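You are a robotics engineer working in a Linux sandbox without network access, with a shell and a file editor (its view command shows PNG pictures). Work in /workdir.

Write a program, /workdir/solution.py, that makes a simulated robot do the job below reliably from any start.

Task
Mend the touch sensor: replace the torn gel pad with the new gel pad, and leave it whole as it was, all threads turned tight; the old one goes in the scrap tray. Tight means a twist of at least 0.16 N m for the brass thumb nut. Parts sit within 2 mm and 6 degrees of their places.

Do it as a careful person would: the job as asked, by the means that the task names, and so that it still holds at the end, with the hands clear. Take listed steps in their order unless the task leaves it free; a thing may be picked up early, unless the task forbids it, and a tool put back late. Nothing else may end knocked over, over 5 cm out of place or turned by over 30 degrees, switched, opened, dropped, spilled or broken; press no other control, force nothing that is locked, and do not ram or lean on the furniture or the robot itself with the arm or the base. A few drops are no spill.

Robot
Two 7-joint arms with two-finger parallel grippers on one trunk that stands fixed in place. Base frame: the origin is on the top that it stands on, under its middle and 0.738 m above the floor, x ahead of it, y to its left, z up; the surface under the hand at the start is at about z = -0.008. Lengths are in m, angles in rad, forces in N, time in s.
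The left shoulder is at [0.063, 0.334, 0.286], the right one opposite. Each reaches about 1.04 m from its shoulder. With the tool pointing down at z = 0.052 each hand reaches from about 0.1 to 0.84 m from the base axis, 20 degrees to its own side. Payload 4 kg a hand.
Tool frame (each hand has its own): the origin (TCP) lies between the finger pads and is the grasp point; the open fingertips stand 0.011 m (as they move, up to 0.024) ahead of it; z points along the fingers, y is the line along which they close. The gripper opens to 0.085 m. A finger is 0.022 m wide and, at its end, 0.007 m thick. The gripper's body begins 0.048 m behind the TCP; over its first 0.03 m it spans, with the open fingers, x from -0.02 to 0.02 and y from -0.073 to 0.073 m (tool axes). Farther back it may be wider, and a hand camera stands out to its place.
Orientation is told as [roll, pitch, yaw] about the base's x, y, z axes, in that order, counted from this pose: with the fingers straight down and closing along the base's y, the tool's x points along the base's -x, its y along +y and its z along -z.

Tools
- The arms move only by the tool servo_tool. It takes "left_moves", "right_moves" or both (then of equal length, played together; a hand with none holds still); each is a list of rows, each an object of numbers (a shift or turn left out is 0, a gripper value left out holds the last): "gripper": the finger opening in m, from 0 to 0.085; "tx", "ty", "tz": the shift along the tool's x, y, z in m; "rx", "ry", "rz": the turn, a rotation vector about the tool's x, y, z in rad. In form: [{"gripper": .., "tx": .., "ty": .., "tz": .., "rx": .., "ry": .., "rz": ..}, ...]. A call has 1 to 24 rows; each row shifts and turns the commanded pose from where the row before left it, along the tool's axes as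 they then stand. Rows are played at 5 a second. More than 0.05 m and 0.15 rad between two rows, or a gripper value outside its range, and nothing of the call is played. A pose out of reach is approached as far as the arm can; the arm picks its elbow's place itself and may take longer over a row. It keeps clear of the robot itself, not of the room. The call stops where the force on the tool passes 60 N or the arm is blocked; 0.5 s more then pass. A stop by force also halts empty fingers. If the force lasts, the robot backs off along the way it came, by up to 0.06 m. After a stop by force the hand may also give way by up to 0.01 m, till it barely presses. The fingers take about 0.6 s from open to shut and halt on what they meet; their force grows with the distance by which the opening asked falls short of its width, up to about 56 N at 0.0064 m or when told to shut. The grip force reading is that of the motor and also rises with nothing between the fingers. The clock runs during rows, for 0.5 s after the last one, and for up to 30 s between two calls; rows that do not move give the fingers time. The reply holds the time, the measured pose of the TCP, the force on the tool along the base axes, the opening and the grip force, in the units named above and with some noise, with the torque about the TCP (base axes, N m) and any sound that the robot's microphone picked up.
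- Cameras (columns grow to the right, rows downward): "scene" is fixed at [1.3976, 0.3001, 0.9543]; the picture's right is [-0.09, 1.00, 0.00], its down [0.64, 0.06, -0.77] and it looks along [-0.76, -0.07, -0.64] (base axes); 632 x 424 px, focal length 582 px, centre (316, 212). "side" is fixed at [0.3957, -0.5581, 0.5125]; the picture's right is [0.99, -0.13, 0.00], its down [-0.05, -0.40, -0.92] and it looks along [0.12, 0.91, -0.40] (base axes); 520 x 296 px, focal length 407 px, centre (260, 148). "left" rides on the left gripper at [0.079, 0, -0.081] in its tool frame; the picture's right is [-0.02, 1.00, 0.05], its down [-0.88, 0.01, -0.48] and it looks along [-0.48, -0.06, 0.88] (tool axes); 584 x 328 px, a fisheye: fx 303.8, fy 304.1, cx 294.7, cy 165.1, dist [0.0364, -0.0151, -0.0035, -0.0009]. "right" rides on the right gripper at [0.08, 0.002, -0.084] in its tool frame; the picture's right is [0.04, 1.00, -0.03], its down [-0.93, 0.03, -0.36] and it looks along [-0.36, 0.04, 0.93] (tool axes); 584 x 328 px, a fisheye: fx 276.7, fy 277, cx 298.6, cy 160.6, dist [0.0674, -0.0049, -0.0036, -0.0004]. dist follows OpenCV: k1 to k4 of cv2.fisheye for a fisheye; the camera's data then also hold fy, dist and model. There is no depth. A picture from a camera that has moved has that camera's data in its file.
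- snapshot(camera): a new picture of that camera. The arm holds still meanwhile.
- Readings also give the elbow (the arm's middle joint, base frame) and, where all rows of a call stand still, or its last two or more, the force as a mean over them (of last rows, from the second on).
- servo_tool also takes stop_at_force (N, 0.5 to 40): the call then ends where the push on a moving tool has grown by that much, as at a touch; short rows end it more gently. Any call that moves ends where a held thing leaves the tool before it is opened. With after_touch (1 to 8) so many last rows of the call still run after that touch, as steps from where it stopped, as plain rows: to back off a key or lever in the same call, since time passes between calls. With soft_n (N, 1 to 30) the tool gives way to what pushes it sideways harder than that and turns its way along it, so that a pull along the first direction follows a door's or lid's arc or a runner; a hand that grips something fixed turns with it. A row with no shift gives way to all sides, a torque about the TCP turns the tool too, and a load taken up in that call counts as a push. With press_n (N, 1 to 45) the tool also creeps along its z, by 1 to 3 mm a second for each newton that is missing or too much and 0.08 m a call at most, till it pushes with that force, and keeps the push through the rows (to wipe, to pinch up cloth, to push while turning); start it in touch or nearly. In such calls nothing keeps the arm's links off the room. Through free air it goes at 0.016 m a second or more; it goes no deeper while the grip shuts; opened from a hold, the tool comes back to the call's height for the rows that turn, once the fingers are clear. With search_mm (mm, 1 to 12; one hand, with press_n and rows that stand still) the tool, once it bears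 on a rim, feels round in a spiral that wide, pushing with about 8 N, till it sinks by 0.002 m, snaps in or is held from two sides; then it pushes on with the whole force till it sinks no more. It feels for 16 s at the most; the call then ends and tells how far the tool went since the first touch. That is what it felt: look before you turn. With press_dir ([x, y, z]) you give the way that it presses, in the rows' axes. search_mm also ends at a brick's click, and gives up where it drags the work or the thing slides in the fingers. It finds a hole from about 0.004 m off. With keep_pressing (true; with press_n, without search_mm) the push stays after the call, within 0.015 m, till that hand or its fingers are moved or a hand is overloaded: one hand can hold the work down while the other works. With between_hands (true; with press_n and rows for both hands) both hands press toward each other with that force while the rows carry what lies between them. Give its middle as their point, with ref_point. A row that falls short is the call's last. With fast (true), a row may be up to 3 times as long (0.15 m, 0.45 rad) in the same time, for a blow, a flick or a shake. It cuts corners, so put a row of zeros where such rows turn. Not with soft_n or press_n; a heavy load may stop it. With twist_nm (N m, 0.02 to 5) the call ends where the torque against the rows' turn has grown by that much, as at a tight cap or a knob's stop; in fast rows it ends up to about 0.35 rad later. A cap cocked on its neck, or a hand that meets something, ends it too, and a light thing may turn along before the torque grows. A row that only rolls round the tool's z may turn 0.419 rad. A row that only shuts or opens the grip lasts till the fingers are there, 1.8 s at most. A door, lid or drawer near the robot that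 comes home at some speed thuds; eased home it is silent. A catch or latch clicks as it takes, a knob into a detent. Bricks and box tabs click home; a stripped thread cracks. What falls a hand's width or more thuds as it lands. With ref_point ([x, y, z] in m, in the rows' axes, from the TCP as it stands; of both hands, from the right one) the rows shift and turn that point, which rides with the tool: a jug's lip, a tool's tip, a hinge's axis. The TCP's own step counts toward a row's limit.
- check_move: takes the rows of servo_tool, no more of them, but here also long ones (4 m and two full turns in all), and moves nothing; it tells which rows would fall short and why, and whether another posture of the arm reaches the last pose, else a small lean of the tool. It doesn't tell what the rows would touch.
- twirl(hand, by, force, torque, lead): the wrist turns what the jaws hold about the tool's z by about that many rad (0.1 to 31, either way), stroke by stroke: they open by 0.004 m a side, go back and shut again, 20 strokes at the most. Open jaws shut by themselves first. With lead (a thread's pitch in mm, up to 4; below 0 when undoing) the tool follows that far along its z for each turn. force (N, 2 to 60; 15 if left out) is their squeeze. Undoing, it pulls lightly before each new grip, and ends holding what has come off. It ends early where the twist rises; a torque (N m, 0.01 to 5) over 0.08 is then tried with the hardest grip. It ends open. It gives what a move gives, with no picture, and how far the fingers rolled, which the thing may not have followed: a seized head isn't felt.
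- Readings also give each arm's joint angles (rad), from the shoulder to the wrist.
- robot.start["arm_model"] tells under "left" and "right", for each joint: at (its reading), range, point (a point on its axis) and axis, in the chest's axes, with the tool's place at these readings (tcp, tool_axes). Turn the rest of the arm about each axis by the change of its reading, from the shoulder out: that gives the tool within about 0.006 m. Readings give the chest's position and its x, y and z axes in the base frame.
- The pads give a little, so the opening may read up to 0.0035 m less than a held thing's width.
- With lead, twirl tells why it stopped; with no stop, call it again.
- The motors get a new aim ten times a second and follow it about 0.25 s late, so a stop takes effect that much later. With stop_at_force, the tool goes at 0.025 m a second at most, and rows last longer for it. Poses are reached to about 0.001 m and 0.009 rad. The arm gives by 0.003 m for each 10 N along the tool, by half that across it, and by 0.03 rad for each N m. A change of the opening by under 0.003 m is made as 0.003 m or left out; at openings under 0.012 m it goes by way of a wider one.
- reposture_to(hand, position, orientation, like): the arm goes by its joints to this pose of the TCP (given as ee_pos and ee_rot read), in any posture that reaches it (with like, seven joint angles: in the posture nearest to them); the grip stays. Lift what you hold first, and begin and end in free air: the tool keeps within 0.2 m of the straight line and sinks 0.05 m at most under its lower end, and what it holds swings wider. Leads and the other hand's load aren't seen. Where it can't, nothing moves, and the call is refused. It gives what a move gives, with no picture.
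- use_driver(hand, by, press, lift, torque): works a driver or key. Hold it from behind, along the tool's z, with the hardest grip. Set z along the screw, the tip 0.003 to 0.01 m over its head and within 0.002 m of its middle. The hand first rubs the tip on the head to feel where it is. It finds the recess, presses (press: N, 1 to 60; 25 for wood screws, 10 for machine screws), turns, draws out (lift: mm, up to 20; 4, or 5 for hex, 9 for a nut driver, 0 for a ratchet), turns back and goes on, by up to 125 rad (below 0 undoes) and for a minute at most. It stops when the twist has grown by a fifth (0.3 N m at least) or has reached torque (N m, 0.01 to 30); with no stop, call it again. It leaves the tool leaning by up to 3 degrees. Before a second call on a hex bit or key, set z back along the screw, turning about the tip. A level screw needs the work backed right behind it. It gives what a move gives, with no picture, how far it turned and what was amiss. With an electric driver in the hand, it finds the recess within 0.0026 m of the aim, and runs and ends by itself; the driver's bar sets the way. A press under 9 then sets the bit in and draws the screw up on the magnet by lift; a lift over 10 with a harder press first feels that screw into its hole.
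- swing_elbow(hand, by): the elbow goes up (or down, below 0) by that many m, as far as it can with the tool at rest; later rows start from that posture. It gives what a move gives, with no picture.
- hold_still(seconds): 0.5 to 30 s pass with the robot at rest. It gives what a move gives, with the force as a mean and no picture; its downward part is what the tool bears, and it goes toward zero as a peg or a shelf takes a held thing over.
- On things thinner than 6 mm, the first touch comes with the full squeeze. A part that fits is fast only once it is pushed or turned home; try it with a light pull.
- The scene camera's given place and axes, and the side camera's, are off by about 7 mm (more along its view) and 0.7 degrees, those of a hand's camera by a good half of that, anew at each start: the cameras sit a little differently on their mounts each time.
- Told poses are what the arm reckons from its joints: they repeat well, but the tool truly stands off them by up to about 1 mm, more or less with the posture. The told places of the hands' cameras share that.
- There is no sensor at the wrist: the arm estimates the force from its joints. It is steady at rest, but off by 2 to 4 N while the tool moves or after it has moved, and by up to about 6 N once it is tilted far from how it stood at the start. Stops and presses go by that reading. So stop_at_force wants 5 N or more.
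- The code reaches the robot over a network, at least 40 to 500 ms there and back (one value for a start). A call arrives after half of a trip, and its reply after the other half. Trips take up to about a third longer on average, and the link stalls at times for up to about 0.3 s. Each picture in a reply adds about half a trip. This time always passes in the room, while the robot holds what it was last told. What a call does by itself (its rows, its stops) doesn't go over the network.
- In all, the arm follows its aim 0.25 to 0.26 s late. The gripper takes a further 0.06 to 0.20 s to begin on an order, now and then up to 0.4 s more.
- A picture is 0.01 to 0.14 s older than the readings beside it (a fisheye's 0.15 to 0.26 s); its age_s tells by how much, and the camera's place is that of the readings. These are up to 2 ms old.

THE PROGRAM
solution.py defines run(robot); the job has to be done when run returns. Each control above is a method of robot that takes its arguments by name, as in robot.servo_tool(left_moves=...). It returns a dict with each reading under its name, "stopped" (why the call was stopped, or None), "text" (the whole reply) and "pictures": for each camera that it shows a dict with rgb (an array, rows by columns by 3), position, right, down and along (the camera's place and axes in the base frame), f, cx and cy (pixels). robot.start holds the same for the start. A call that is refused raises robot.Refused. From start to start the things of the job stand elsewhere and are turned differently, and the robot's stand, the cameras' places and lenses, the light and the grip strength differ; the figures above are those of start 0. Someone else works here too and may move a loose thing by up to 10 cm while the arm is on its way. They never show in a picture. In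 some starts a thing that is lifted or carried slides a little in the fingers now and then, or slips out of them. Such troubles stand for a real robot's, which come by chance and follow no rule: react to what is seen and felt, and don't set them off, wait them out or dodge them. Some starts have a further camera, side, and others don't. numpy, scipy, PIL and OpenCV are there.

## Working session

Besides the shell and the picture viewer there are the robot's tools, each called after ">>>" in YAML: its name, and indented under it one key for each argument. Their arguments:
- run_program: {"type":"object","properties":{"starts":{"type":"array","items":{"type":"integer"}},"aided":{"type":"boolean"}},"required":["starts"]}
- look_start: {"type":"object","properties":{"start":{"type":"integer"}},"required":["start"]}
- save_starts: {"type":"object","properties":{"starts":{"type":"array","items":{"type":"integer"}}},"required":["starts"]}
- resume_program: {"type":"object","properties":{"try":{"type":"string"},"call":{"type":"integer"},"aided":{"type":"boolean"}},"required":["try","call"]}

Start 0 reads:
t: 0.0
left_ee_pos: [0.4486, 0.4375, 0.3676]
left_ee_rot: [0.0, 0.002, 0.0]
left_contact_force: [0.0, 0.1, 0.0]
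left_moment: [0.01, 0.0, -0.02]
left_finger_gap: 0.0853
left_grasp_force: 0.1
left_joint angles: [0.599, 0.377, 1.292, 1.447, -0.36, 1.587, -2.475]
left_elbow: [0.198, 0.2482, 0.6752]
right_ee_pos: [0.3756, -0.0178, 0.341]
right_ee_rot: [0.0, 0.0, 0.0]
right_contact_force: [-0.3, 0.0, -0.2]
right_moment: [0.01, -0.06, -0.01]
right_finger_gap: 0.0853
right_grasp_force: 0.1
right_joint angles: [0.778, 0.318, 0.003, 1.363, -0.002, 1.461, 2.367]
right_elbow: [0.1579, -0.2409, 0.685]
chest position: [0.0, -0.0001, 0.2857]
chest axes: [[1.0, 0.0001, 0.0], [-0.0001, 1.0, 0.0], [0.0, 0.0, 1.0]]
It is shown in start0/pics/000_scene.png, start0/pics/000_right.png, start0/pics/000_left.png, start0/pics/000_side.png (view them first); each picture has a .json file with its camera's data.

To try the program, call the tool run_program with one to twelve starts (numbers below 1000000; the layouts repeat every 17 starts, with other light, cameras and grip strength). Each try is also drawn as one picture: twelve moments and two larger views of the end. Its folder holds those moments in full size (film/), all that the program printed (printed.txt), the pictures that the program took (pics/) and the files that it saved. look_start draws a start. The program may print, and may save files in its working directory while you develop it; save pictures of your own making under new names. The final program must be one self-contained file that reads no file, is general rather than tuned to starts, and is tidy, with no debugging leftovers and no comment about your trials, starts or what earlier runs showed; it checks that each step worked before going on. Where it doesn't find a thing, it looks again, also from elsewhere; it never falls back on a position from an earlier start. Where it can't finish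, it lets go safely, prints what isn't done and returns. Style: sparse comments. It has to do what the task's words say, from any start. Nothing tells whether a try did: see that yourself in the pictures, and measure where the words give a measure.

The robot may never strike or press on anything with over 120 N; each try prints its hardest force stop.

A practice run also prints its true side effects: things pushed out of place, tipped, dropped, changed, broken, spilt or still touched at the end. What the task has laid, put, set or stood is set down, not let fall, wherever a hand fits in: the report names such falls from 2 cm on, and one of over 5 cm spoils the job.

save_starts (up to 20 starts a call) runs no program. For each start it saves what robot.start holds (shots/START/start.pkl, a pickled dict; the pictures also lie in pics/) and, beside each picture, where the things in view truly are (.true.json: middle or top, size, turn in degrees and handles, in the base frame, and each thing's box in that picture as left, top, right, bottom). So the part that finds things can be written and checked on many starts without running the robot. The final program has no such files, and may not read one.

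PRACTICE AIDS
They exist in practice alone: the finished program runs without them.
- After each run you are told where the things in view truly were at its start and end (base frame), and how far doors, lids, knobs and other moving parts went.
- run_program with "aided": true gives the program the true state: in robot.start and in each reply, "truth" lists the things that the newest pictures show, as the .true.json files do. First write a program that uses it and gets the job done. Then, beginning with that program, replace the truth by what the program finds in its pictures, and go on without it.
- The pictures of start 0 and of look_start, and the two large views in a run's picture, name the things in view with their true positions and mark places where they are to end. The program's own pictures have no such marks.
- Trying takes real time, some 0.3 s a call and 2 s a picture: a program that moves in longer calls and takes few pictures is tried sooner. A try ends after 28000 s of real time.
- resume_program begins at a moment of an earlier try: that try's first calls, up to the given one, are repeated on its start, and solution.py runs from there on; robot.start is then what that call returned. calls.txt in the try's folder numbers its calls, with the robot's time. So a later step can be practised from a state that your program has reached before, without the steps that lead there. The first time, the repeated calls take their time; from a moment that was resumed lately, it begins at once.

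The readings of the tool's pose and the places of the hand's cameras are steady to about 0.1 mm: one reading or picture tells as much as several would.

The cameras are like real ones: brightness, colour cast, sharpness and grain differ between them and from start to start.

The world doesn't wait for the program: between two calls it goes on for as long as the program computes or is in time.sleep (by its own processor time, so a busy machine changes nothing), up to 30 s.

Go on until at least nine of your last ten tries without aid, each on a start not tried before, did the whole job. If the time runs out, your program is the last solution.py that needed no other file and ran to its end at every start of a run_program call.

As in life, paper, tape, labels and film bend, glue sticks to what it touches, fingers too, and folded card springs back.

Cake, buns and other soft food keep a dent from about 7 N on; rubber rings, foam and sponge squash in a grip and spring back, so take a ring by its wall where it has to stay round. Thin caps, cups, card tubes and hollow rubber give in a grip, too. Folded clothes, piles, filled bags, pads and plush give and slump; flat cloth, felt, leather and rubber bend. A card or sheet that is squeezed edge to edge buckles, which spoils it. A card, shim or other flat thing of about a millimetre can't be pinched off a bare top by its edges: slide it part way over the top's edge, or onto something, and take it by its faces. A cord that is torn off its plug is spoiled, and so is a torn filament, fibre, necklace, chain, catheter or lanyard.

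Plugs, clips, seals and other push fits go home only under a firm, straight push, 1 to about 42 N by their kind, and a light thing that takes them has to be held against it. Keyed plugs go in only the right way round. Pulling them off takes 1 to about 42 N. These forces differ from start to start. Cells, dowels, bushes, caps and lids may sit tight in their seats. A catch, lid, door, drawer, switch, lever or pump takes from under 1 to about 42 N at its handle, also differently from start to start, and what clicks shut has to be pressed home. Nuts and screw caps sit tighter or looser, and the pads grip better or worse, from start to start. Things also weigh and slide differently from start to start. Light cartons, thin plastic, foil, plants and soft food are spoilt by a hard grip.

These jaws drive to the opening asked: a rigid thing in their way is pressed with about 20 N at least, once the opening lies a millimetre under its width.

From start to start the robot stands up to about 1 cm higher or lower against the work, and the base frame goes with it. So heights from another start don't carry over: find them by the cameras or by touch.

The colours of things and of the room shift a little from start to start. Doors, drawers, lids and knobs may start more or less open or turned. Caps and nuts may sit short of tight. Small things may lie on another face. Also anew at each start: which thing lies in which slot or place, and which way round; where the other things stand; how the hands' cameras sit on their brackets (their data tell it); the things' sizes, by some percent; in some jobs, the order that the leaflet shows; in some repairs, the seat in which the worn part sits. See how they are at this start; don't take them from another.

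```bash
cd /workdir; ls -laR . | head -50; cat start0/pics/*.json; nproc; python -V; pip list 2>/dev/null | head -60
```

```text
.:
total 16
drwxr-xr-x  4 agent agent 4096 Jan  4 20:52 .
drwxr-xr-x 22 root  root  4096 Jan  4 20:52 ..
drwxr-xr-x  2 agent agent 4096 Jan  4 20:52 pics
drwxr-xr-x  3 agent agent 4096 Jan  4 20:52 start0

./pics:
total 8
drwxr-xr-x 2 agent agent 4096 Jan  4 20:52 .
drwxr-xr-x 4 agent agent 4096 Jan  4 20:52 ..

./start0:
total 12
drwxr-xr-x 3 agent agent 4096 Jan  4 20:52 .
drwxr-xr-x 4 agent agent 4096 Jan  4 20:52 ..
drwxr-xr-x 2 agent agent 4096 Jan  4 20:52 pics

./start0/pics:
total 1120
drwxr-xr-x 2 agent agent   4096 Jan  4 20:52 .
drwxr-xr-x 3 agent agent   4096 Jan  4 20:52 ..
-rw-r--r-- 1 agent agent    274 Jan  1  1970 000_left.json
-rw-r--r-- 1 agent agent 268055 Jan  1  1970 000_left.png
-rw-r--r-- 1 agent agent    274 Jan  1  1970 000_right.json
-rw-r--r-- 1 agent agent 286933 Jan  1  1970 000_right.png
-rw-r--r-- 1 agent agent    196 Jan  1  1970 000_scene.json
-rw-r--r-- 1 agent agent 329169 Jan  1  1970 000_scene.png
-rw-r--r-- 1 agent agent    199 Jan  1  1970 000_side.json
-rw-r--r-- 1 agent agent 226911 Jan  1  1970 000_side.png
{"position": [0.3692, 0.4376, 0.45], "right": [0.0185, 0.9984, -0.0536], "down": [0.8781, 0.0094, 0.4785], "along": [0.4782, -0.056, -0.8765], "f": 303.8, "cx": 294.7, "cy": 165.1, "fy": 304.1, "dist": [0.0364, -0.0151, -0.0035, -0.0009], "model": "fisheye", "age_s": 0.225}{"position": [0.295, -0.0164, 0.4267], "right": [-0.0409, 0.9989, 0.0255], "down": [0.9325, 0.029, 0.3601], "along": [0.359, 0.0385, -0.9325], "f": 276.7, "cx": 298.6, "cy": 160.6, "fy": 277.0, "dist": [0.0674, -0.0049, -0.0036, -0.0004], "model": "fisheye", "age_s": 0.238}{"position": [1.3976, 0.3001, 0.9543], "right": [-0.087,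 0.9962, 0.0], "down": [0.6415, 0.056, -0.7651], "along": [-0.7622, -0.0666, -0.6439], "f": 582.5, "cx": 316.0, "cy": 212.0, "age_s": 0.091}{"position": [0.3957, -0.5581, 0.5125], "right": [0.9913, -0.1315, 0.0], "down": [-0.0525, -0.3959, -0.9168], "along": [0.1205, 0.9089, -0.3993], "f": 406.6, "cx": 260.0, "cy": 148.0, "age_s": 0.075}2
Python 3.13.15
```

View /workdir/start0/pics/000_scene.png

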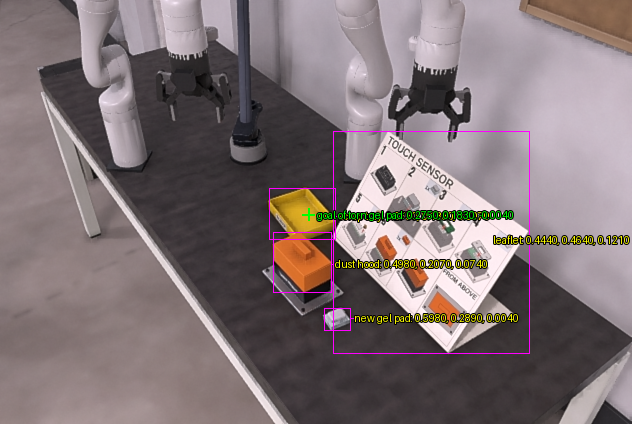

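View /workdir/start0/pics/000_right.png

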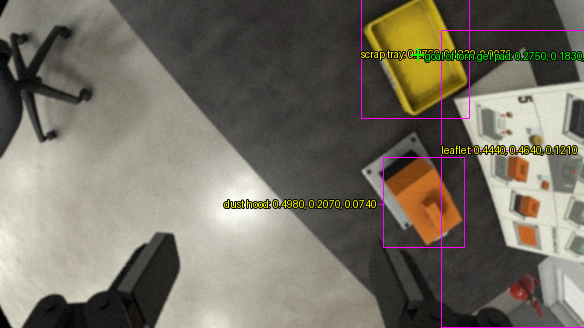

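View /workdir/start0/pics/000_left.png

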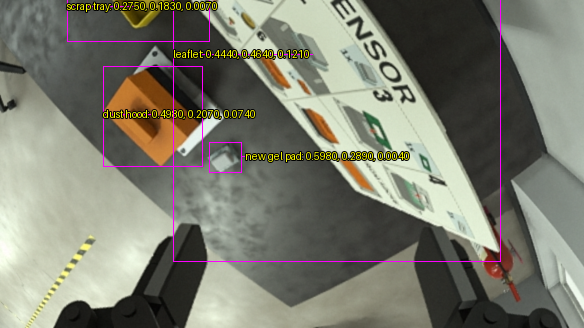

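View /workdir/start0/pics/000_side.png

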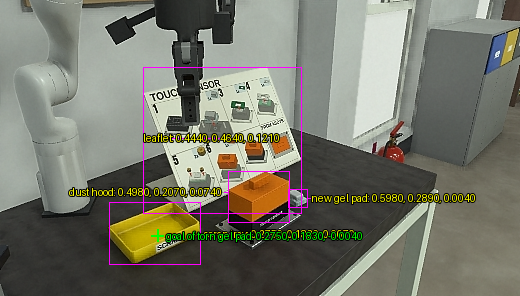

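>>> save_starts:
  starts: [0,1,2,3,4,5,6,7,8,9,10,11,12,13,14,15,16]

```text
shots/0: start.pkl, pics/000_scene.true.json, pics/000_right.true.json, pics/000_left.true.json, pics/000_side.true.json
shots/1: start.pkl, pics/000_scene.true.json, pics/000_right.true.json, pics/000_left.true.json, pics/000_side.true.json
shots/2: start.pkl, pics/000_scene.true.json, pics/000_right.true.json, pics/000_left.true.json, pics/000_side.true.json
shots/3: start.pkl, pics/000_scene.true.json, pics/000_right.true.json, pics/000_left.true.json, pics/000_side.true.json
shots/4: start.pkl, pics/000_scene.true.json, pics/000_right.true.json, pics/000_left.true.json, pics/000_side.true.json
shots/5: start.pkl, pics/000_scene.true.json, pics/000_right.true.json, pics/000_left.true.json, pics/000_side.true.json
shots/6: start.pkl, pics/000_scene.true.json, pics/000_right.true.json, pics/000_left.true.json, pics/000_side.true.json
shots/7: start.pkl, pics/000_scene.true.json, pics/000_right.true.json, pics/000_left.true.json, pics/000_side.true.json
shots/8: start.pkl, pics/000_scene.true.json, pics/000_right.true.json, pics/000_left.true.json, pics/000_side.true.json
shots/9: start.pkl, pics/000_scene.true.json, pics/000_right.true.json, pics/000_left.true.json, pics/000_side.true.json
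shots/10: start.pkl, pics/000_scene.true.json, pics/000_right.true.json, pics/000_left.true.json, pics/000_side.true.json
shots/11: start.pkl, pics/000_scene.true.json, pics/000_right.true.json, pics/000_left.true.json, pics/000_side.true.json
shots/12: start.pkl, pics/000_scene.true.json, pics/000_right.true.json, pics/000_left.true.json, pics/000_side.true.json
shots/13: start.pkl, pics/000_scene.true.json, pics/000_right.true.json, pics/000_left.true.json, pics/000_side.true.json
shots/14: start.pkl, pics/000_scene.true.json, pics/000_right.true.json, pics/000_left.true.json, pics/000_side.true.json
shots/15: start.pkl, pics/000_scene.true.json, pics/000_right.true.json, pics/000_left.true.json, pics/000_side.true.json
shots/16: start.pkl, pics/000_scene.true.json, pics/000_right.true.json, pics/000_left.true.json, pics/000_side.true.json
```

```bash
cd /workdir; ls -R . | head -60; python -c "
import numpy, scipy, cv2, PIL; print(numpy.__version__, scipy.__version__, cv2.__version__, PIL.__version__)"; python -c "import matplotlib; print(matplotlib.__version__)"; free -g
```

```text
.:
pics
shots
start0

./pics:

./shots:
0
1
10
11
12
13
14
15
16
2
3
4
5
6
7
8
9

./shots/0:
pics
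start.pkl

./shots/0/pics:
000_left.json
000_left.png
000_left.true.json
000_right.json
000_right.png
000_right.true.json
000_scene.json
000_scene.png
000_scene.true.json
000_side.json
000_side.png
000_side.true.json

./shots/1:
pics
start.pkl

./shots/1/pics:
000_left.json
000_left.png
000_left.true.json
000_right.json
000_right.png
000_right.true.json
000_scene.json
000_scene.png
000_scene.true.json
000_side.json
000_side.png
2.3.5 1.16.1 4.12.0 12.3.0
               total        used        free      shared  buff/cache   available
Mem:               3           0           3           0           0           3
Swap:              0           0           0Traceback (most recent call last):
  File "<string>", line 1, in <module>
    import matplotlib; print(matplotlib.__version__)
    ^^^^^^^^^^^^^^^^^
ModuleNotFoundError: No module named 'matplotlib'
```

```bash
cd /workdir; cat shots/0/pics/000_scene.true.json; echo; python -c "
import pickle, json, numpy as np
d=pickle.load(open('shots/0/start.pkl','rb'))
for k,v in d.items():
    if k=='pictures':
        for c,p in v.items(): print(c,{a:(b if a!='rgb' else b.shape) for a,b in p.items()})
    else: print(k,repr(v))
for s in range(17):
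    d=pickle.load(open(f'shots/{s}/start.pkl','rb'))
    print(s,list(d['pictures']),d['left_ee_pos'],d['right_ee_pos'],d['pictures']['scene']['position'])
    for t in json.load(open(f'shots/{s}/pics/000_scene.true.json')): print('   ',t)
"
python -c "
from PIL import Image
W=Image.new('RGB',(632*3,424*3))
for i in range(9): W.paste(Image.open(f'shots/{i}/pics/000_scene.png'),(632*(i%3),424*(i//3)))
W.save('/tmp/a.png')
W=Image.new('RGB',(632*3,424*3))
for i in range(8): W.paste(Image.open(f'shots/{i+9}/pics/000_scene.png'),(632*(i%3),424*(i//3)))
W.save('/tmp/b.png')
"
```

```text
{"time_s": 0.0, "things": [{"name": "new gel pad", "centre": [0.598, 0.289, 0.004], "size": [0.044, 0.034, 0.024], "yaw": -59.0, "tilt": 0, "foot_top_z": [-0.008, 0.016], "box": [324, 308, 350, 330]}, {"name": "dust hood", "centre": [0.498, 0.207, 0.074], "size": [0.119, 0.071, 0.068], "yaw": 40.0, "tilt": 0, "foot_top_z": [0.039, 0.108], "box": [273, 232, 331, 292]}, {"name": "scrap tray", "top": [0.275, 0.183, -0.004], "size": [0.138, 0.097], "yaw": 34.0}, {"name": "leaflet", "centre": [0.444, 0.464, 0.121], "size": [0.407, 0.187, 0.257], "yaw": 38.0, "tilt": 0, "foot_top_z": [-0.008, 0.249], "box": [333, 131, 529, 353]}, {"name": "scrap tray", "centre": [0.275, 0.183, 0.007], "size": [0.154, 0.113, 0.03], "yaw": 34.0, "tilt": 0, "foot_top_z": [-0.008, 0.022], "box": [269, 188, 335, 239]}]}
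stopped None
text 't: 0.0\nleft_ee_pos: [0.4486, 0.4375, 0.3676]\nleft_ee_rot: [0.0, 0.002, 0.0]\nleft_contact_force: [0.0, 0.1, 0.0]\nleft_moment: [0.01, 0.0, -0.02]\nleft_finger_gap: 0.0853\nleft_grasp_force: 0.1\nleft_joint angles: [0.599, 0.377, 1.292, 1.447, -0.36, 1.587, -2.475]\nleft_elbow: [0.198, 0.2482, 0.6752]\nright_ee_pos: [0.3756, -0.0178, 0.341]\nright_ee_rot: [0.0, 0.0, 0.0]\nright_contact_force: [-0.3, 0.0, -0.2]\nright_moment: [0.01, -0.06, -0.01]\nright_finger_gap: 0.0853\nright_grasp_force: 0.1\nright_joint angles: [0.778, 0.318, 0.003, 1.363, -0.002, 1.461, 2.367]\nright_elbow: [0.1579, -0.2409, 0.685]\nchest position: [0.0, -0.0001, 0.2857]\nchest axes: [[1.0, 0.0001, 0.0], [-0.0001, 1.0, 0.0], [0.0, 0.0, 1.0]]'
t 0.0
left_ee_pos [0.4486, 0.4375, 0.3676]
left_ee_rot [0.0, 0.002, 0.0]
left_contact_force [0.0, 0.1, 0.0]
left_moment [0.01, 0.0, -0.02]
left_finger_gap 0.0853
left_grasp_force 0.1
left_joint angles [0.599, 0.377, 1.292, 1.447, -0.36, 1.587, -2.475]
left_elbow [0.198, 0.2482, 0.6752]
right_ee_pos [0.3756, -0.0178, 0.341]
right_ee_rot [0.0, 0.0, 0.0]
right_contact_force [-0.3, 0.0, -0.2]
right_moment [0.01, -0.06, -0.01]
right_finger_gap 0.0853
right_grasp_force 0.1
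right_joint angles [0.778, 0.318, 0.003, 1.363, -0.002, 1.461, 2.367]
right_elbow [0.1579, -0.2409, 0.685]
chest position [0.0, -0.0001, 0.2857]
chest axes [[1.0, 0.0001, 0.0], [-0.0001, 1.0, 0.0], [0.0, 0.0, 1.0]]
scene {'position': array([1.3976, 0.3001, 0.9543]), 'right': array([-0.087 ,  0.9962,  0.    ]), 'down': array([ 0.6415,  0.056 , -0.7651]), 'along': array([-0.7622, -0.0666, -0.6439]), 'f': 582.5, 'cx': 316.0, 'cy': 212.0, 'age_s': 0.091, 'rgb': (424, 632, 3)}
right {'position': array([ 0.295 , -0.0164,  0.4267]), 'right': array([-0.0409,  0.9989,  0.0255]), 'down': array([0.9325, 0.029 , 0.3601]), 'along': array([ 0.359 ,  0.0385, -0.9325]), 'f': 276.7, 'cx': 298.6, 'cy': 160.6, 'fy': 277.0, 'dist': array([ 0.0674, -0.0049, -0.0036, -0.0004]), 'model': 'fisheye', 'age_s': 0.238, 'rgb': (328, 584, 3)}
left {'position': array([0.3692, 0.4376, 0.45  ]), 'right': array([ 0.0185,  0.9984, -0.0536]), 'down': array([0.8781, 0.0094, 0.4785]), 'along': array([ 0.4782, -0.056 , -0.8765]), 'f': 303.8, 'cx': 294.7, 'cy': 165.1, 'fy': 304.1, 'dist': array([ 0.0364, -0.0151, -0.0035, -0.0009]), 'model': 'fisheye', 'age_s': 0.225, 'rgb': (328, 584, 3)}
side {'position': array([ 0.3957, -0.5581,  0.5125]), 'right': array([ 0.9913, -0.1315,  0.    ]), 'down': array([-0.0525, -0.3959, -0.9168]), 'along': array([ 0.1205,  0.9089, -0.3993]), 'f': 406.6, 'cx': 260.0, 'cy': 148.0, 'age_s': 0.075, 'rgb': (296, 520, 3)}
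arm_model {'left': {'at': [0.599, 0.37612, 1.29102, 1.44653, -0.35971, 1.58598, -2.47435], 'range': [[-3.05433, 3.05433], [-2.19911, 2.19911], [-3.05433, 3.05433], [0.03491, 2.53073], [-3.05433, 3.05433], [-2.04204, 2.04204], [-3.05433, 3.05433]], 'point': [[0.06, 0.33, -0.1283], [0.063, 0.3344, 0.0], [0.1305, 0.2961, 0.1957], [0.198, 0.2479, 0.3891], [0.3655, 0.3721, 0.3899], [0.4488, 0.4375, 0.3915], [0.4488, 0.4374, 0.224]], 'axis': [[0.0, 0.0, -1.0], [0.5638, 0.8259, 0.0], [0.3034, -0.2071, 0.9301], [-0.5826, 0.7321, 0.3531], [0.7858, 0.6183, 0.0147], [-0.6184, 0.7859, 0.0012], [-0.0012, 0.0006, -1.0]], 'slides': [False, False, False, False, False, False, False], 'tcp': [0.4486, 0.4375, 0.082], 'tool_axes': [[-1.0, 0.0006, 0.0012], [0.0006, 1.0, 0.0006], [-0.0012, 0.0006, -1.0]]}, 'right': {'at': [0.77824, 0.31835, 0.00279, 1.36363, -0.0014, 1.45997, 2.36579], 'range': [[-3.05433, 3.05433], [-2.19911, 2.19911], [-3.05433, 3.05433], [0.03491, 2.53073], [-3.05433, 3.05433], [-2.04204, 2.04204], [-3.05433, 3.05433]], 'point': [[0.06, -0.33, -0.1283], [0.0638, -0.3338, 0.0], [0.1151, -0.2921, 0.1998], [0.1576, -0.2414, 0.3996], [0.301, -0.0918, 0.3765], [0.3761, -0.0179, 0.3648], [0.3758, -0.0178, 0.1973]], 'axis': [[0.0, 0.0, 1.0], [-0.7021, 0.7121, 0.0], [-0.2229, -0.2198, -0.9498], [-0.7002, 0.714, -0.0009], [-0.7096, -0.6958, 0.1109], [-0.7001, 0.7141, 0.0004], [0.0006, 0.0, 1.0]], 'slides': [False, False, False, False, False, False, False], 'tcp': [0.3757, -0.0178, 0.0553], 'tool_axes': [[-1.0, 0.0003, 0.0006], [0.0002, 1.0, 0.0], [-0.0006, 0.0, -1.0]]}}
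0 ['scene', 'right', 'left', 'side'] [0.4486, 0.4375, 0.3676] [0.3756, -0.0178, 0.341] [1.3976 0.3001 0.9543]
    time_s
    things
1 ['scene', 'right', 'left', 'side'] [0.3735, 0.5556, 0.3348] [0.3751, 0.0264, 0.3696] [ 0.566  -0.4113  0.5976]
    time_s
    things
2 ['scene', 'right', 'left', 'side'] [0.4371, 0.1431, 0.3488] [0.4192, -0.1889, 0.3686] [-0.2447 -0.2827  0.8232]
    time_s
    things
3 ['scene', 'right', 'left', 'side'] [0.433, 0.4711, 0.3803] [0.3762, -0.0033, 0.3278] [1.1553 0.4459 0.6715]
    time_s
    things
4 ['scene', 'right', 'left', 'side'] [0.3963, 0.4861, 0.3099] [0.3712, 0.0661, 0.329] [1.0662 0.5721 0.6719]
    time_s
    things
5 ['scene', 'right', 'left', 'side'] [0.4679, 0.5798, 0.3152] [0.3757, 0.0076, 0.3306] [1.1795 0.4245 0.6439]
    time_s
    things
6 ['scene', 'right', 'left', 'side'] [0.4437, 0.4426, 0.3008] [0.3751, -0.0284, 0.3087] [1.0817 0.3499 0.8526]
    time_s
    things
7 ['scene', 'right', 'left', 'side'] [0.4367, 0.5737, 0.2937] [0.3726, 0.0546, 0.2734] [1.0376 0.3869 0.8646]
    time_s
    things
8 ['scene', 'right', 'left', 'side'] [0.4273, 0.4595, 0.3848] [0.3717, 0.0555, 0.3282] [1.0465 0.6284 0.7406]
    time_s
    things
9 ['scene', 'right', 'left', 'side'] [0.4256, 0.5463, 0.3411] [0.3714, 0.0622, 0.2967] [1.1622 0.3217 0.7556]
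    time_s
    things
10 ['scene', 'right', 'left', 'side'] [0.3719, 0.5049, 0.3232] [0.3763, 0.0043, 0.3286] [ 0.774  -0.5435  1.0236]
    time_s
    things
11 ['scene', 'right', 'left', 'side'] [0.4562, -0.0566, 0.3716] [0.3664, -0.4588, 0.3549] [ 0.1317 -0.9866  0.8083]
    time_s
    things
12 ['scene', 'right', 'left', 'side'] [0.4727, 0.4838, 0.3668] [0.3757, 0.0008, 0.3155] [1.144  0.2167 0.6435]
    time_s
    things
13 ['scene', 'right', 'left', 'side'] [0.4062, 0.608, 0.3197] [0.3691, 0.069, 0.3735] [1.1749 0.1582 0.6628]
    time_s
    things
14 ['scene', 'right', 'left', 'side'] [0.3213, 0.33, 0.3927] [0.3758, -0.0071, 0.3175] [1.062  0.3097 0.8873]
    time_s
    things
15 ['scene', 'right', 'left', 'side'] [0.3808, 0.3885, 0.3449] [0.3751, -0.0301, 0.2894] [ 0.9466 -1.032   1.0669]
    time_s
    things
16 ['scene', 'right', 'left', 'side'] [0.4188, 0.3455, 0.3575] [0.3762, 0.009, 0.3862] [1.2469 0.4522 0.6058]
    time_s
    things
```

View /tmp/a.png

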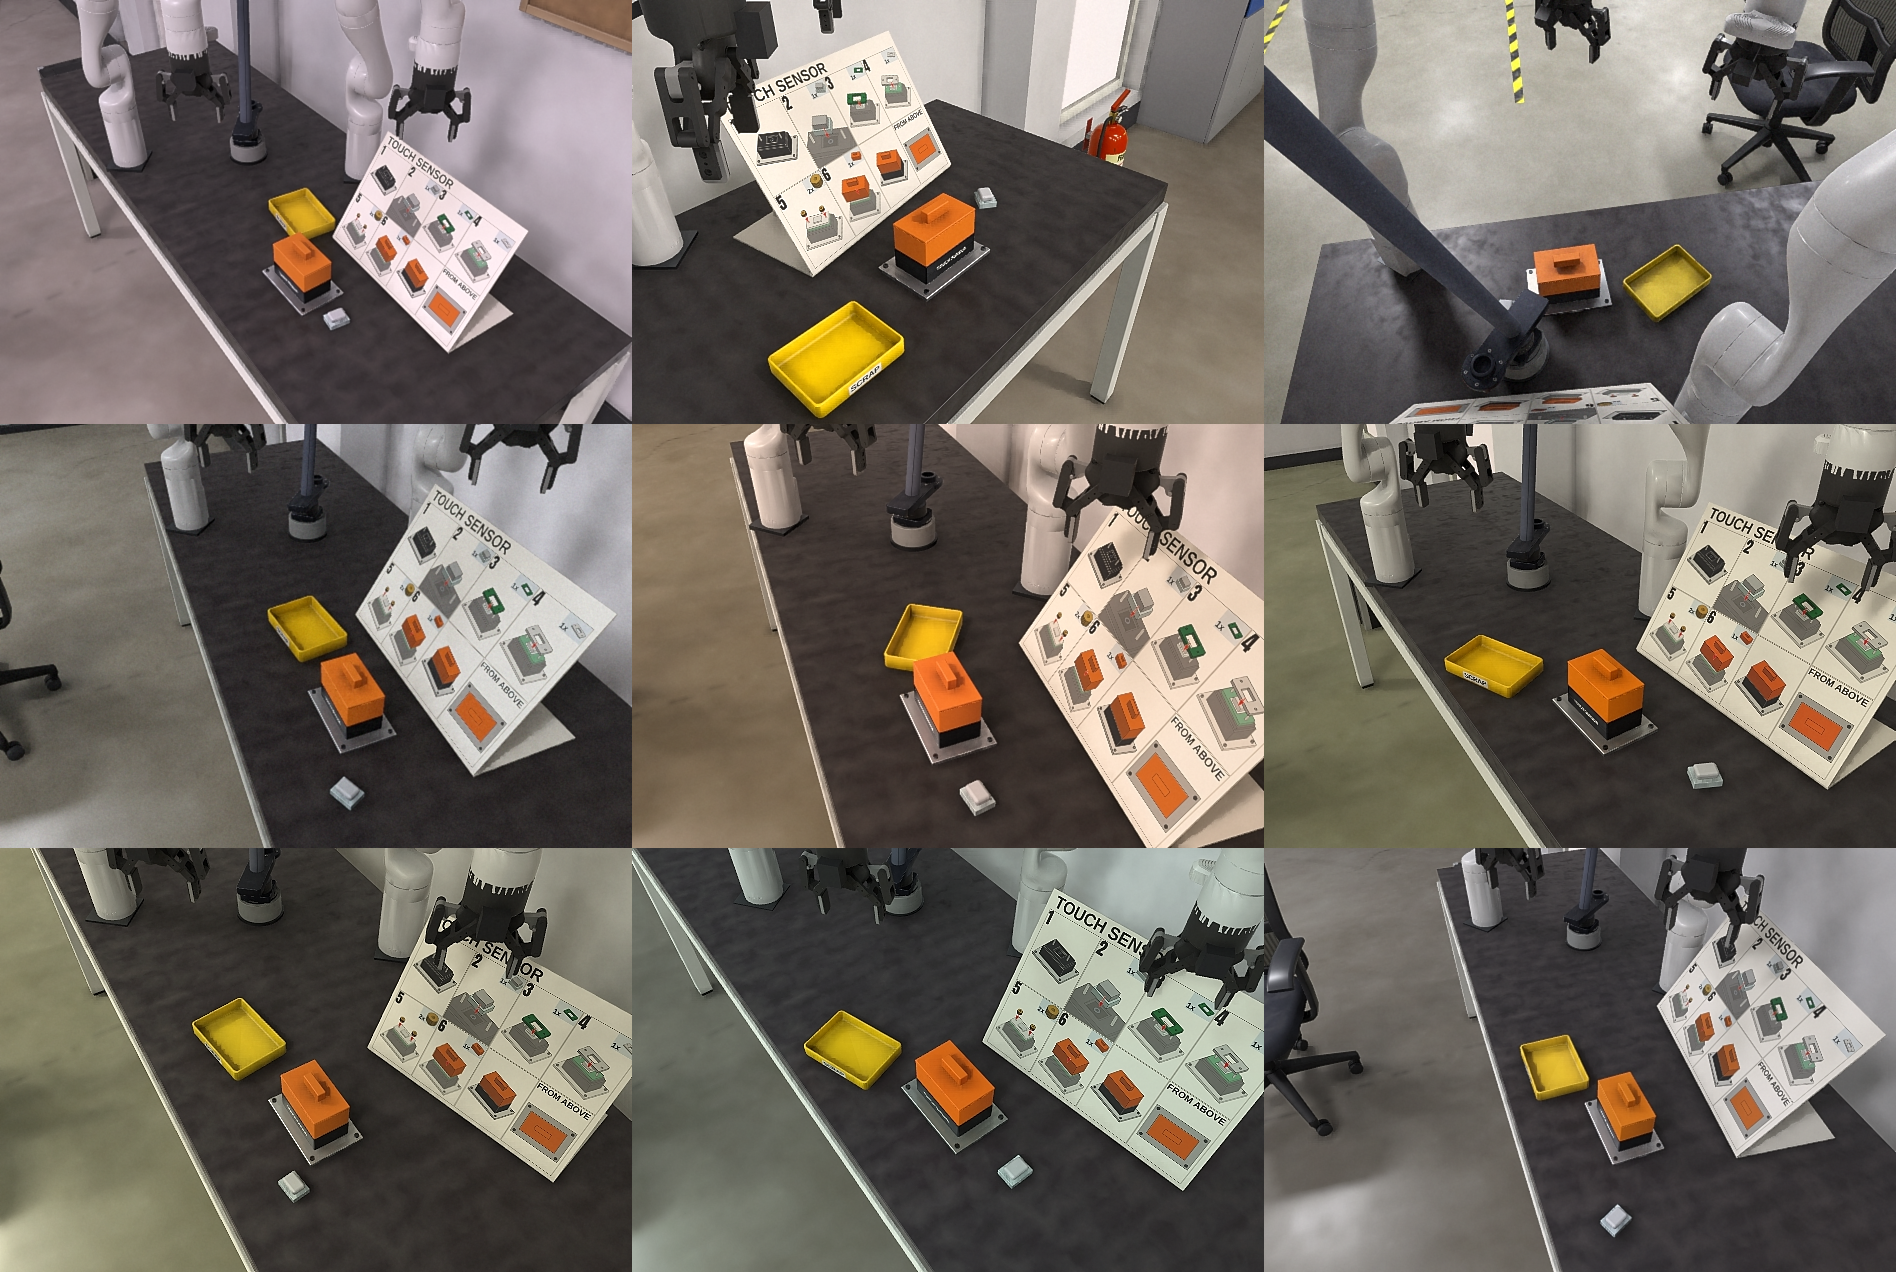

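View /tmp/b.png

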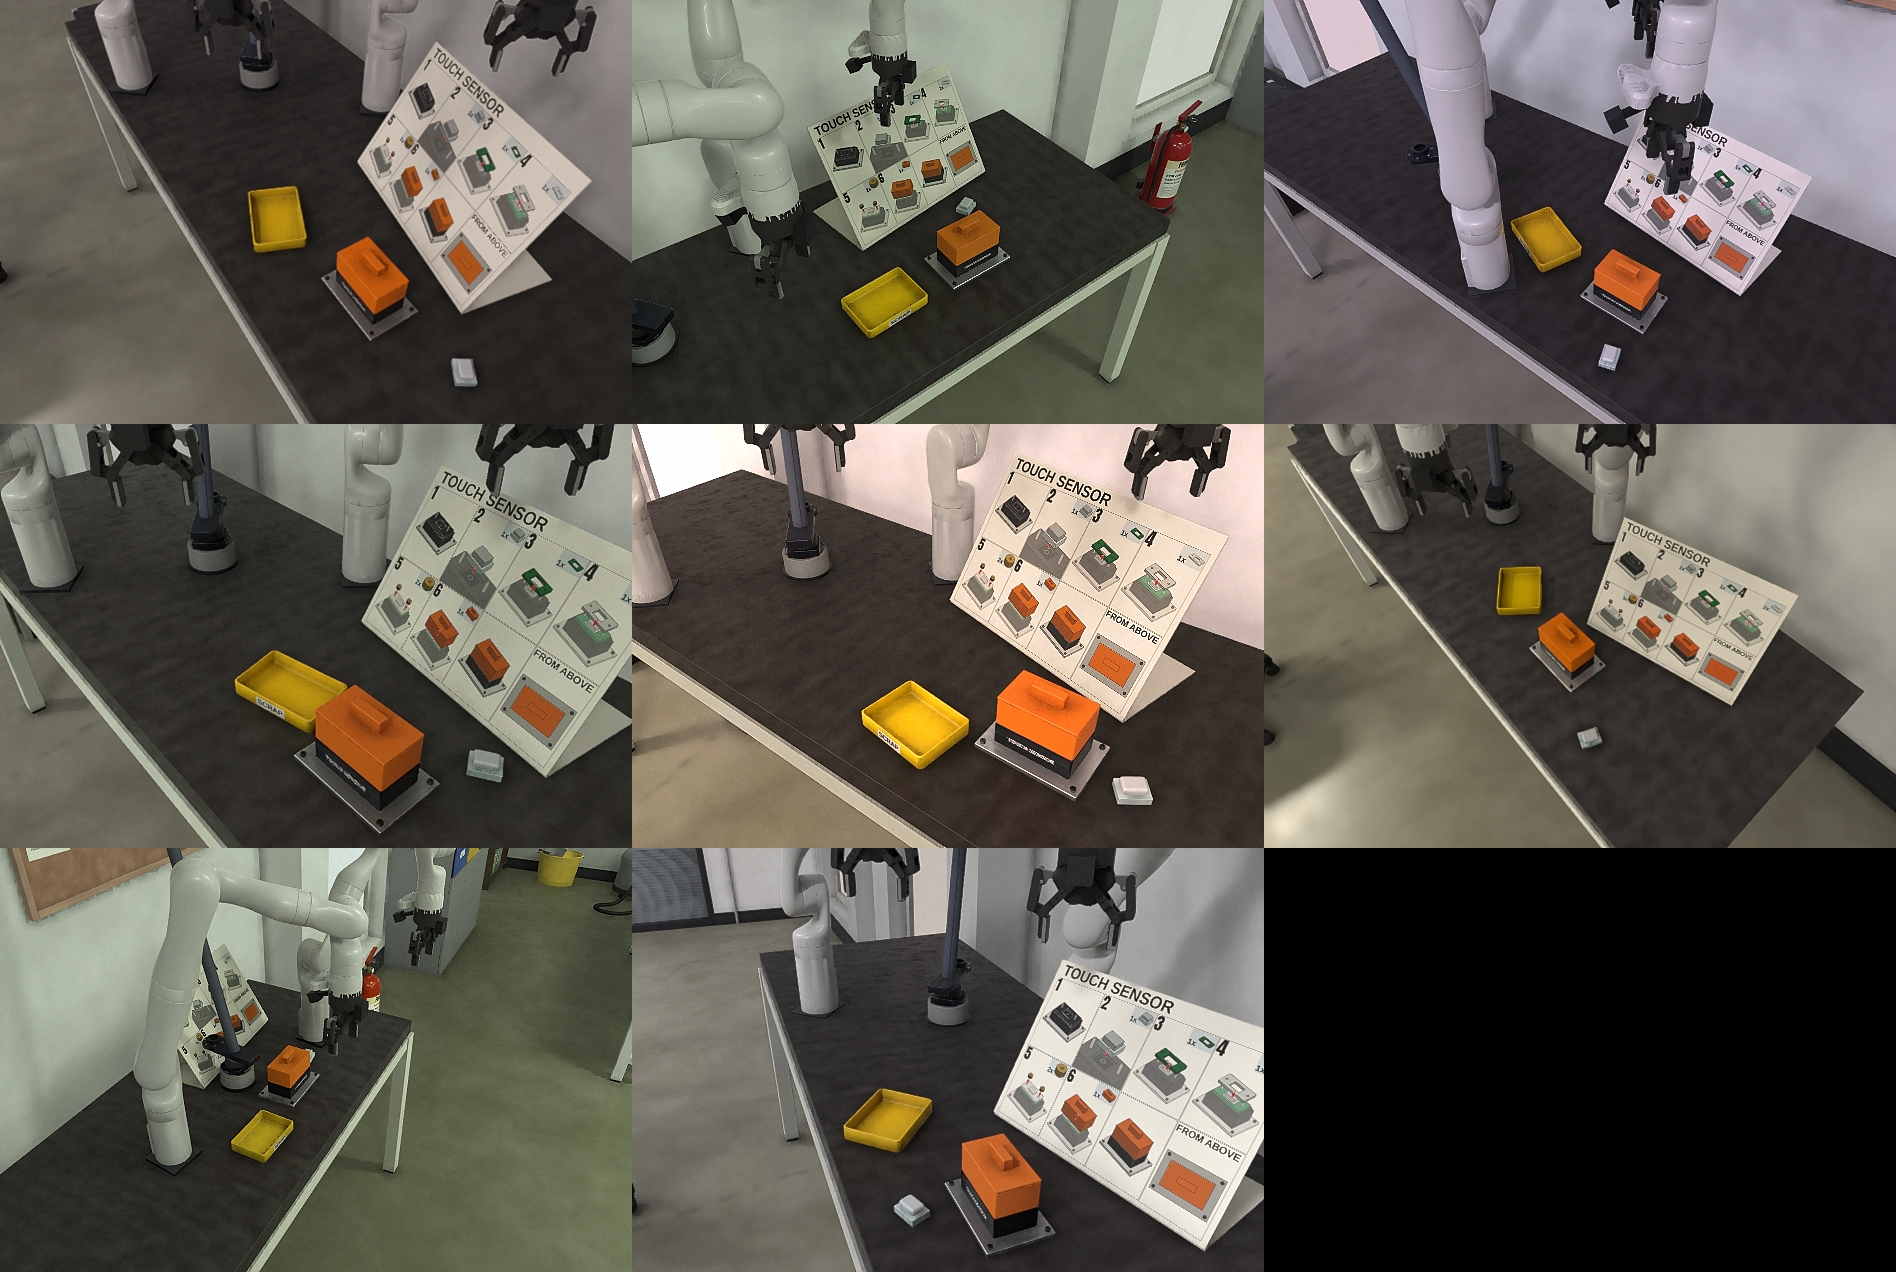

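```bash
cd /workdir; python -c "
import pickle, json, numpy as np, glob
for s in range(17):
    T={}
    for f in glob.glob(f'shots/{s}/pics/*.true.json'):
        for t in json.load(open(f))['things']:
            if 'centre' in t: T[t['name']]=t
    print(s)
    for n in sorted(T):
        t=T[n]; print('   ',n,t['centre'],t['size'],t['yaw'],t['foot_top_z'])
"
python -c "
from PIL import Image
a=Image.open('shots/4/pics/000_scene.png').crop((380,70,632,424)).resize((756,1062),Image.LANCZOS)
b=Image.open('shots/12/pics/000_scene.png').crop((360,30,632,384)).resize((816,1062),Image.LANCZOS)
W=Image.new('RGB',(1572,1062)); W.paste(a,(0,0)); W.paste(b,(756,0)); W.save('/tmp/a.png')
"
```

```text
0
    dust hood [0.498, 0.207, 0.074] [0.119, 0.071, 0.068] 40.0 [0.039, 0.108]
    leaflet [0.444, 0.464, 0.121] [0.407, 0.187, 0.257] 38.0 [-0.008, 0.249]
    new gel pad [0.598, 0.289, 0.004] [0.044, 0.034, 0.024] -59.0 [-0.008, 0.016]
    scrap tray [0.275, 0.183, 0.007] [0.154, 0.113, 0.03] 34.0 [-0.008, 0.022]
1
    dust hood [0.554, 0.3, 0.078] [0.122, 0.072, 0.07] 48.0 [0.043, 0.113]
    leaflet [0.385, 0.497, 0.132] [0.435, 0.199, 0.275] 57.0 [-0.006, 0.269]
    new gel pad [0.652, 0.484, 0.007] [0.045, 0.035, 0.025] 101.0 [-0.006, 0.019]
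    scrap tray [0.421, 0.086, 0.008] [0.151, 0.115, 0.028] 47.0 [-0.006, 0.022]
2
    dust hood [0.162, -0.005, 0.079] [0.119, 0.071, 0.068] 130.0 [0.045, 0.113]
    new gel pad [0.054, 0.07, 0.01] [0.044, 0.034, 0.024] -155.0 [-0.002, 0.022]
    scrap tray [0.271, -0.175, 0.011] [0.154, 0.103, 0.026] 157.0 [-0.002, 0.024]
3
    dust hood [0.59, 0.299, 0.068] [0.111, 0.066, 0.064] 41.0 [0.036, 0.1]
    leaflet [0.419, 0.45, 0.131] [0.438, 0.201, 0.277] 41.0 [-0.008, 0.269]
    new gel pad [0.745, 0.341, 0.003] [0.041, 0.032, 0.022] 66.0 [-0.008, 0.015]
    scrap tray [0.405, 0.148, 0.007] [0.159, 0.109, 0.03] 48.0 [-0.008, 0.022]
4
    dust hood [0.486, 0.305, 0.068] [0.111, 0.066, 0.064] 46.0 [0.037, 0.1]
    leaflet [0.362, 0.569, 0.131] [0.441, 0.202, 0.278] 41.0 [-0.008, 0.271]
    new gel pad [0.601, 0.404, 0.004] [0.041, 0.032, 0.023] 54.0 [-0.008, 0.015]
    scrap tray [0.331, 0.193, 0.007] [0.155, 0.106, 0.029] 11.0 [-0.008, 0.021]
5
    dust hood [0.447, 0.285, 0.076] [0.12, 0.071, 0.069] 47.0 [0.042, 0.111]
    leaflet [0.304, 0.542, 0.135] [0.445, 0.204, 0.281] 49.0 [-0.006, 0.276]
    new gel pad [0.549, 0.465, 0.006] [0.045, 0.034, 0.024] 112.0 [-0.006, 0.019]
    scrap tray [0.368, 0.054, 0.008] [0.162, 0.107, 0.028] 71.0 [-0.006, 0.022]
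6
    dust hood [0.541, 0.237, 0.07] [0.11, 0.066, 0.063] 41.0 [0.039, 0.102]
    leaflet [0.4, 0.517, 0.119] [0.394, 0.181, 0.249] 56.0 [-0.005, 0.244]
    new gel pad [0.672, 0.23, 0.006] [0.041, 0.032, 0.022] -131.0 [-0.005, 0.017]
    scrap tray [0.397, 0.063, 0.009] [0.155, 0.114, 0.027] 49.0 [-0.005, 0.022]
7
    dust hood [0.52, 0.268, 0.083] [0.124, 0.074, 0.071] 52.0 [0.047, 0.118]
    leaflet [0.387, 0.527, 0.137] [0.441, 0.202, 0.278] 61.0 [-0.002, 0.276]
    new gel pad [0.622, 0.4, 0.01] [0.046, 0.036, 0.025] 143.0 [-0.002, 0.023]
    scrap tray [0.458, 0.053, 0.011] [0.154, 0.112, 0.026] 71.0 [-0.002, 0.024]
8
    dust hood [0.547, 0.422, 0.074] [0.115, 0.068, 0.066] 51.0 [0.041, 0.107]
    leaflet [0.264, 0.556, 0.139] [0.454, 0.208, 0.287] 44.0 [-0.005, 0.282]
    new gel pad [0.727, 0.504, 0.007] [0.043, 0.033, 0.023] -15.0 [-0.005, 0.019]
    scrap tray [0.492, 0.221, 0.009] [0.151, 0.116, 0.028] 50.0 [-0.005, 0.023]
9
    dust hood [0.651, 0.345, 0.067] [0.112, 0.067, 0.064] 41.0 [0.035, 0.099]
    leaflet [0.432, 0.485, 0.126] [0.427, 0.196, 0.27] 30.0 [-0.009, 0.26]
    new gel pad [0.776, 0.507, 0.002] [0.042, 0.032, 0.023] -173.0 [-0.009, 0.013]
    scrap tray [0.501, 0.148, 0.004] [0.147, 0.102, 0.026] 18.0 [-0.009, 0.017]
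10
    dust hood [0.575, 0.415, 0.083] [0.127, 0.076, 0.073] 52.0 [0.046, 0.119]
    leaflet [0.344, 0.618, 0.137] [0.447, 0.205, 0.283] 61.0 [-0.004, 0.278]
    new gel pad [0.527, 0.596, 0.008] [0.047, 0.037, 0.026] 78.0 [-0.004, 0.021]
    scrap tray [0.433, 0.23, 0.009] [0.159, 0.114, 0.028] 55.0 [-0.004, 0.023]
11
    dust hood [0.336, -0.449, 0.076] [0.114, 0.068, 0.065] -46.0 [0.044, 0.109]
    leaflet [0.546, -0.274, 0.124] [0.396, 0.182, 0.25] -56.0 [-0.001, 0.249]
    new gel pad [0.274, -0.577, 0.01] [0.042, 0.033, 0.023] 60.0 [-0.001, 0.022]
    scrap tray [0.196, -0.259, 0.012] [0.16, 0.107, 0.027] -70.0 [-0.001, 0.025]
12
    dust hood [0.597, 0.287, 0.081] [0.128, 0.076, 0.073] 40.0 [0.045, 0.118]
    leaflet [0.373, 0.511, 0.133] [0.439, 0.201, 0.277] 31.0 [-0.006, 0.271]
    new gel pad [0.594, 0.458, 0.007] [0.047, 0.037, 0.026] -108.0 [-0.006, 0.02]
    scrap tray [0.436, 0.18, 0.008] [0.157, 0.102, 0.028] 52.0 [-0.006, 0.022]
13
    dust hood [0.609, 0.386, 0.083] [0.128, 0.076, 0.073] 45.0 [0.047, 0.12]
    leaflet [0.328, 0.507, 0.139] [0.452, 0.207, 0.285] 30.0 [-0.004, 0.281]
    new gel pad [0.71, 0.489, 0.009] [0.047, 0.037, 0.026] 81.0 [-0.004, 0.022]
    scrap tray [0.54, 0.197, 0.011] [0.139, 0.11, 0.029] 37.0 [-0.004, 0.025]
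14
    dust hood [0.514, 0.247, 0.078] [0.118, 0.07, 0.068] 45.0 [0.044, 0.112]
    leaflet [0.435, 0.506, 0.122] [0.397, 0.182, 0.251] 59.0 [-0.003, 0.248]
    new gel pad [0.716, 0.314, 0.009] [0.044, 0.034, 0.024] -67.0 [-0.003, 0.021]
    scrap tray [0.32, 0.104, 0.011] [0.145, 0.113, 0.028] 7.0 [-0.003, 0.024]
15
    dust hood [0.144, 0.065, 0.077] [0.124, 0.074, 0.071] 96.0 [0.041, 0.112]
    new gel pad [0.107, 0.212, 0.004] [0.046, 0.036, 0.025] -75.0 [-0.009, 0.017]
    scrap tray [0.216, -0.158, 0.006] [0.15, 0.104, 0.028] 95.0 [-0.009, 0.02]
16
    dust hood [0.615, 0.3, 0.076] [0.114, 0.068, 0.066] 42.0 [0.043, 0.109]
    leaflet [0.403, 0.456, 0.131] [0.423, 0.194, 0.267] 58.0 [-0.002, 0.265]
    new gel pad [0.666, 0.185, 0.009] [0.042, 0.033, 0.023] -118.0 [-0.002, 0.021]
    scrap tray [0.473, 0.06, 0.011] [0.139, 0.11, 0.027] -2.0 [-0.002, 0.025]
```

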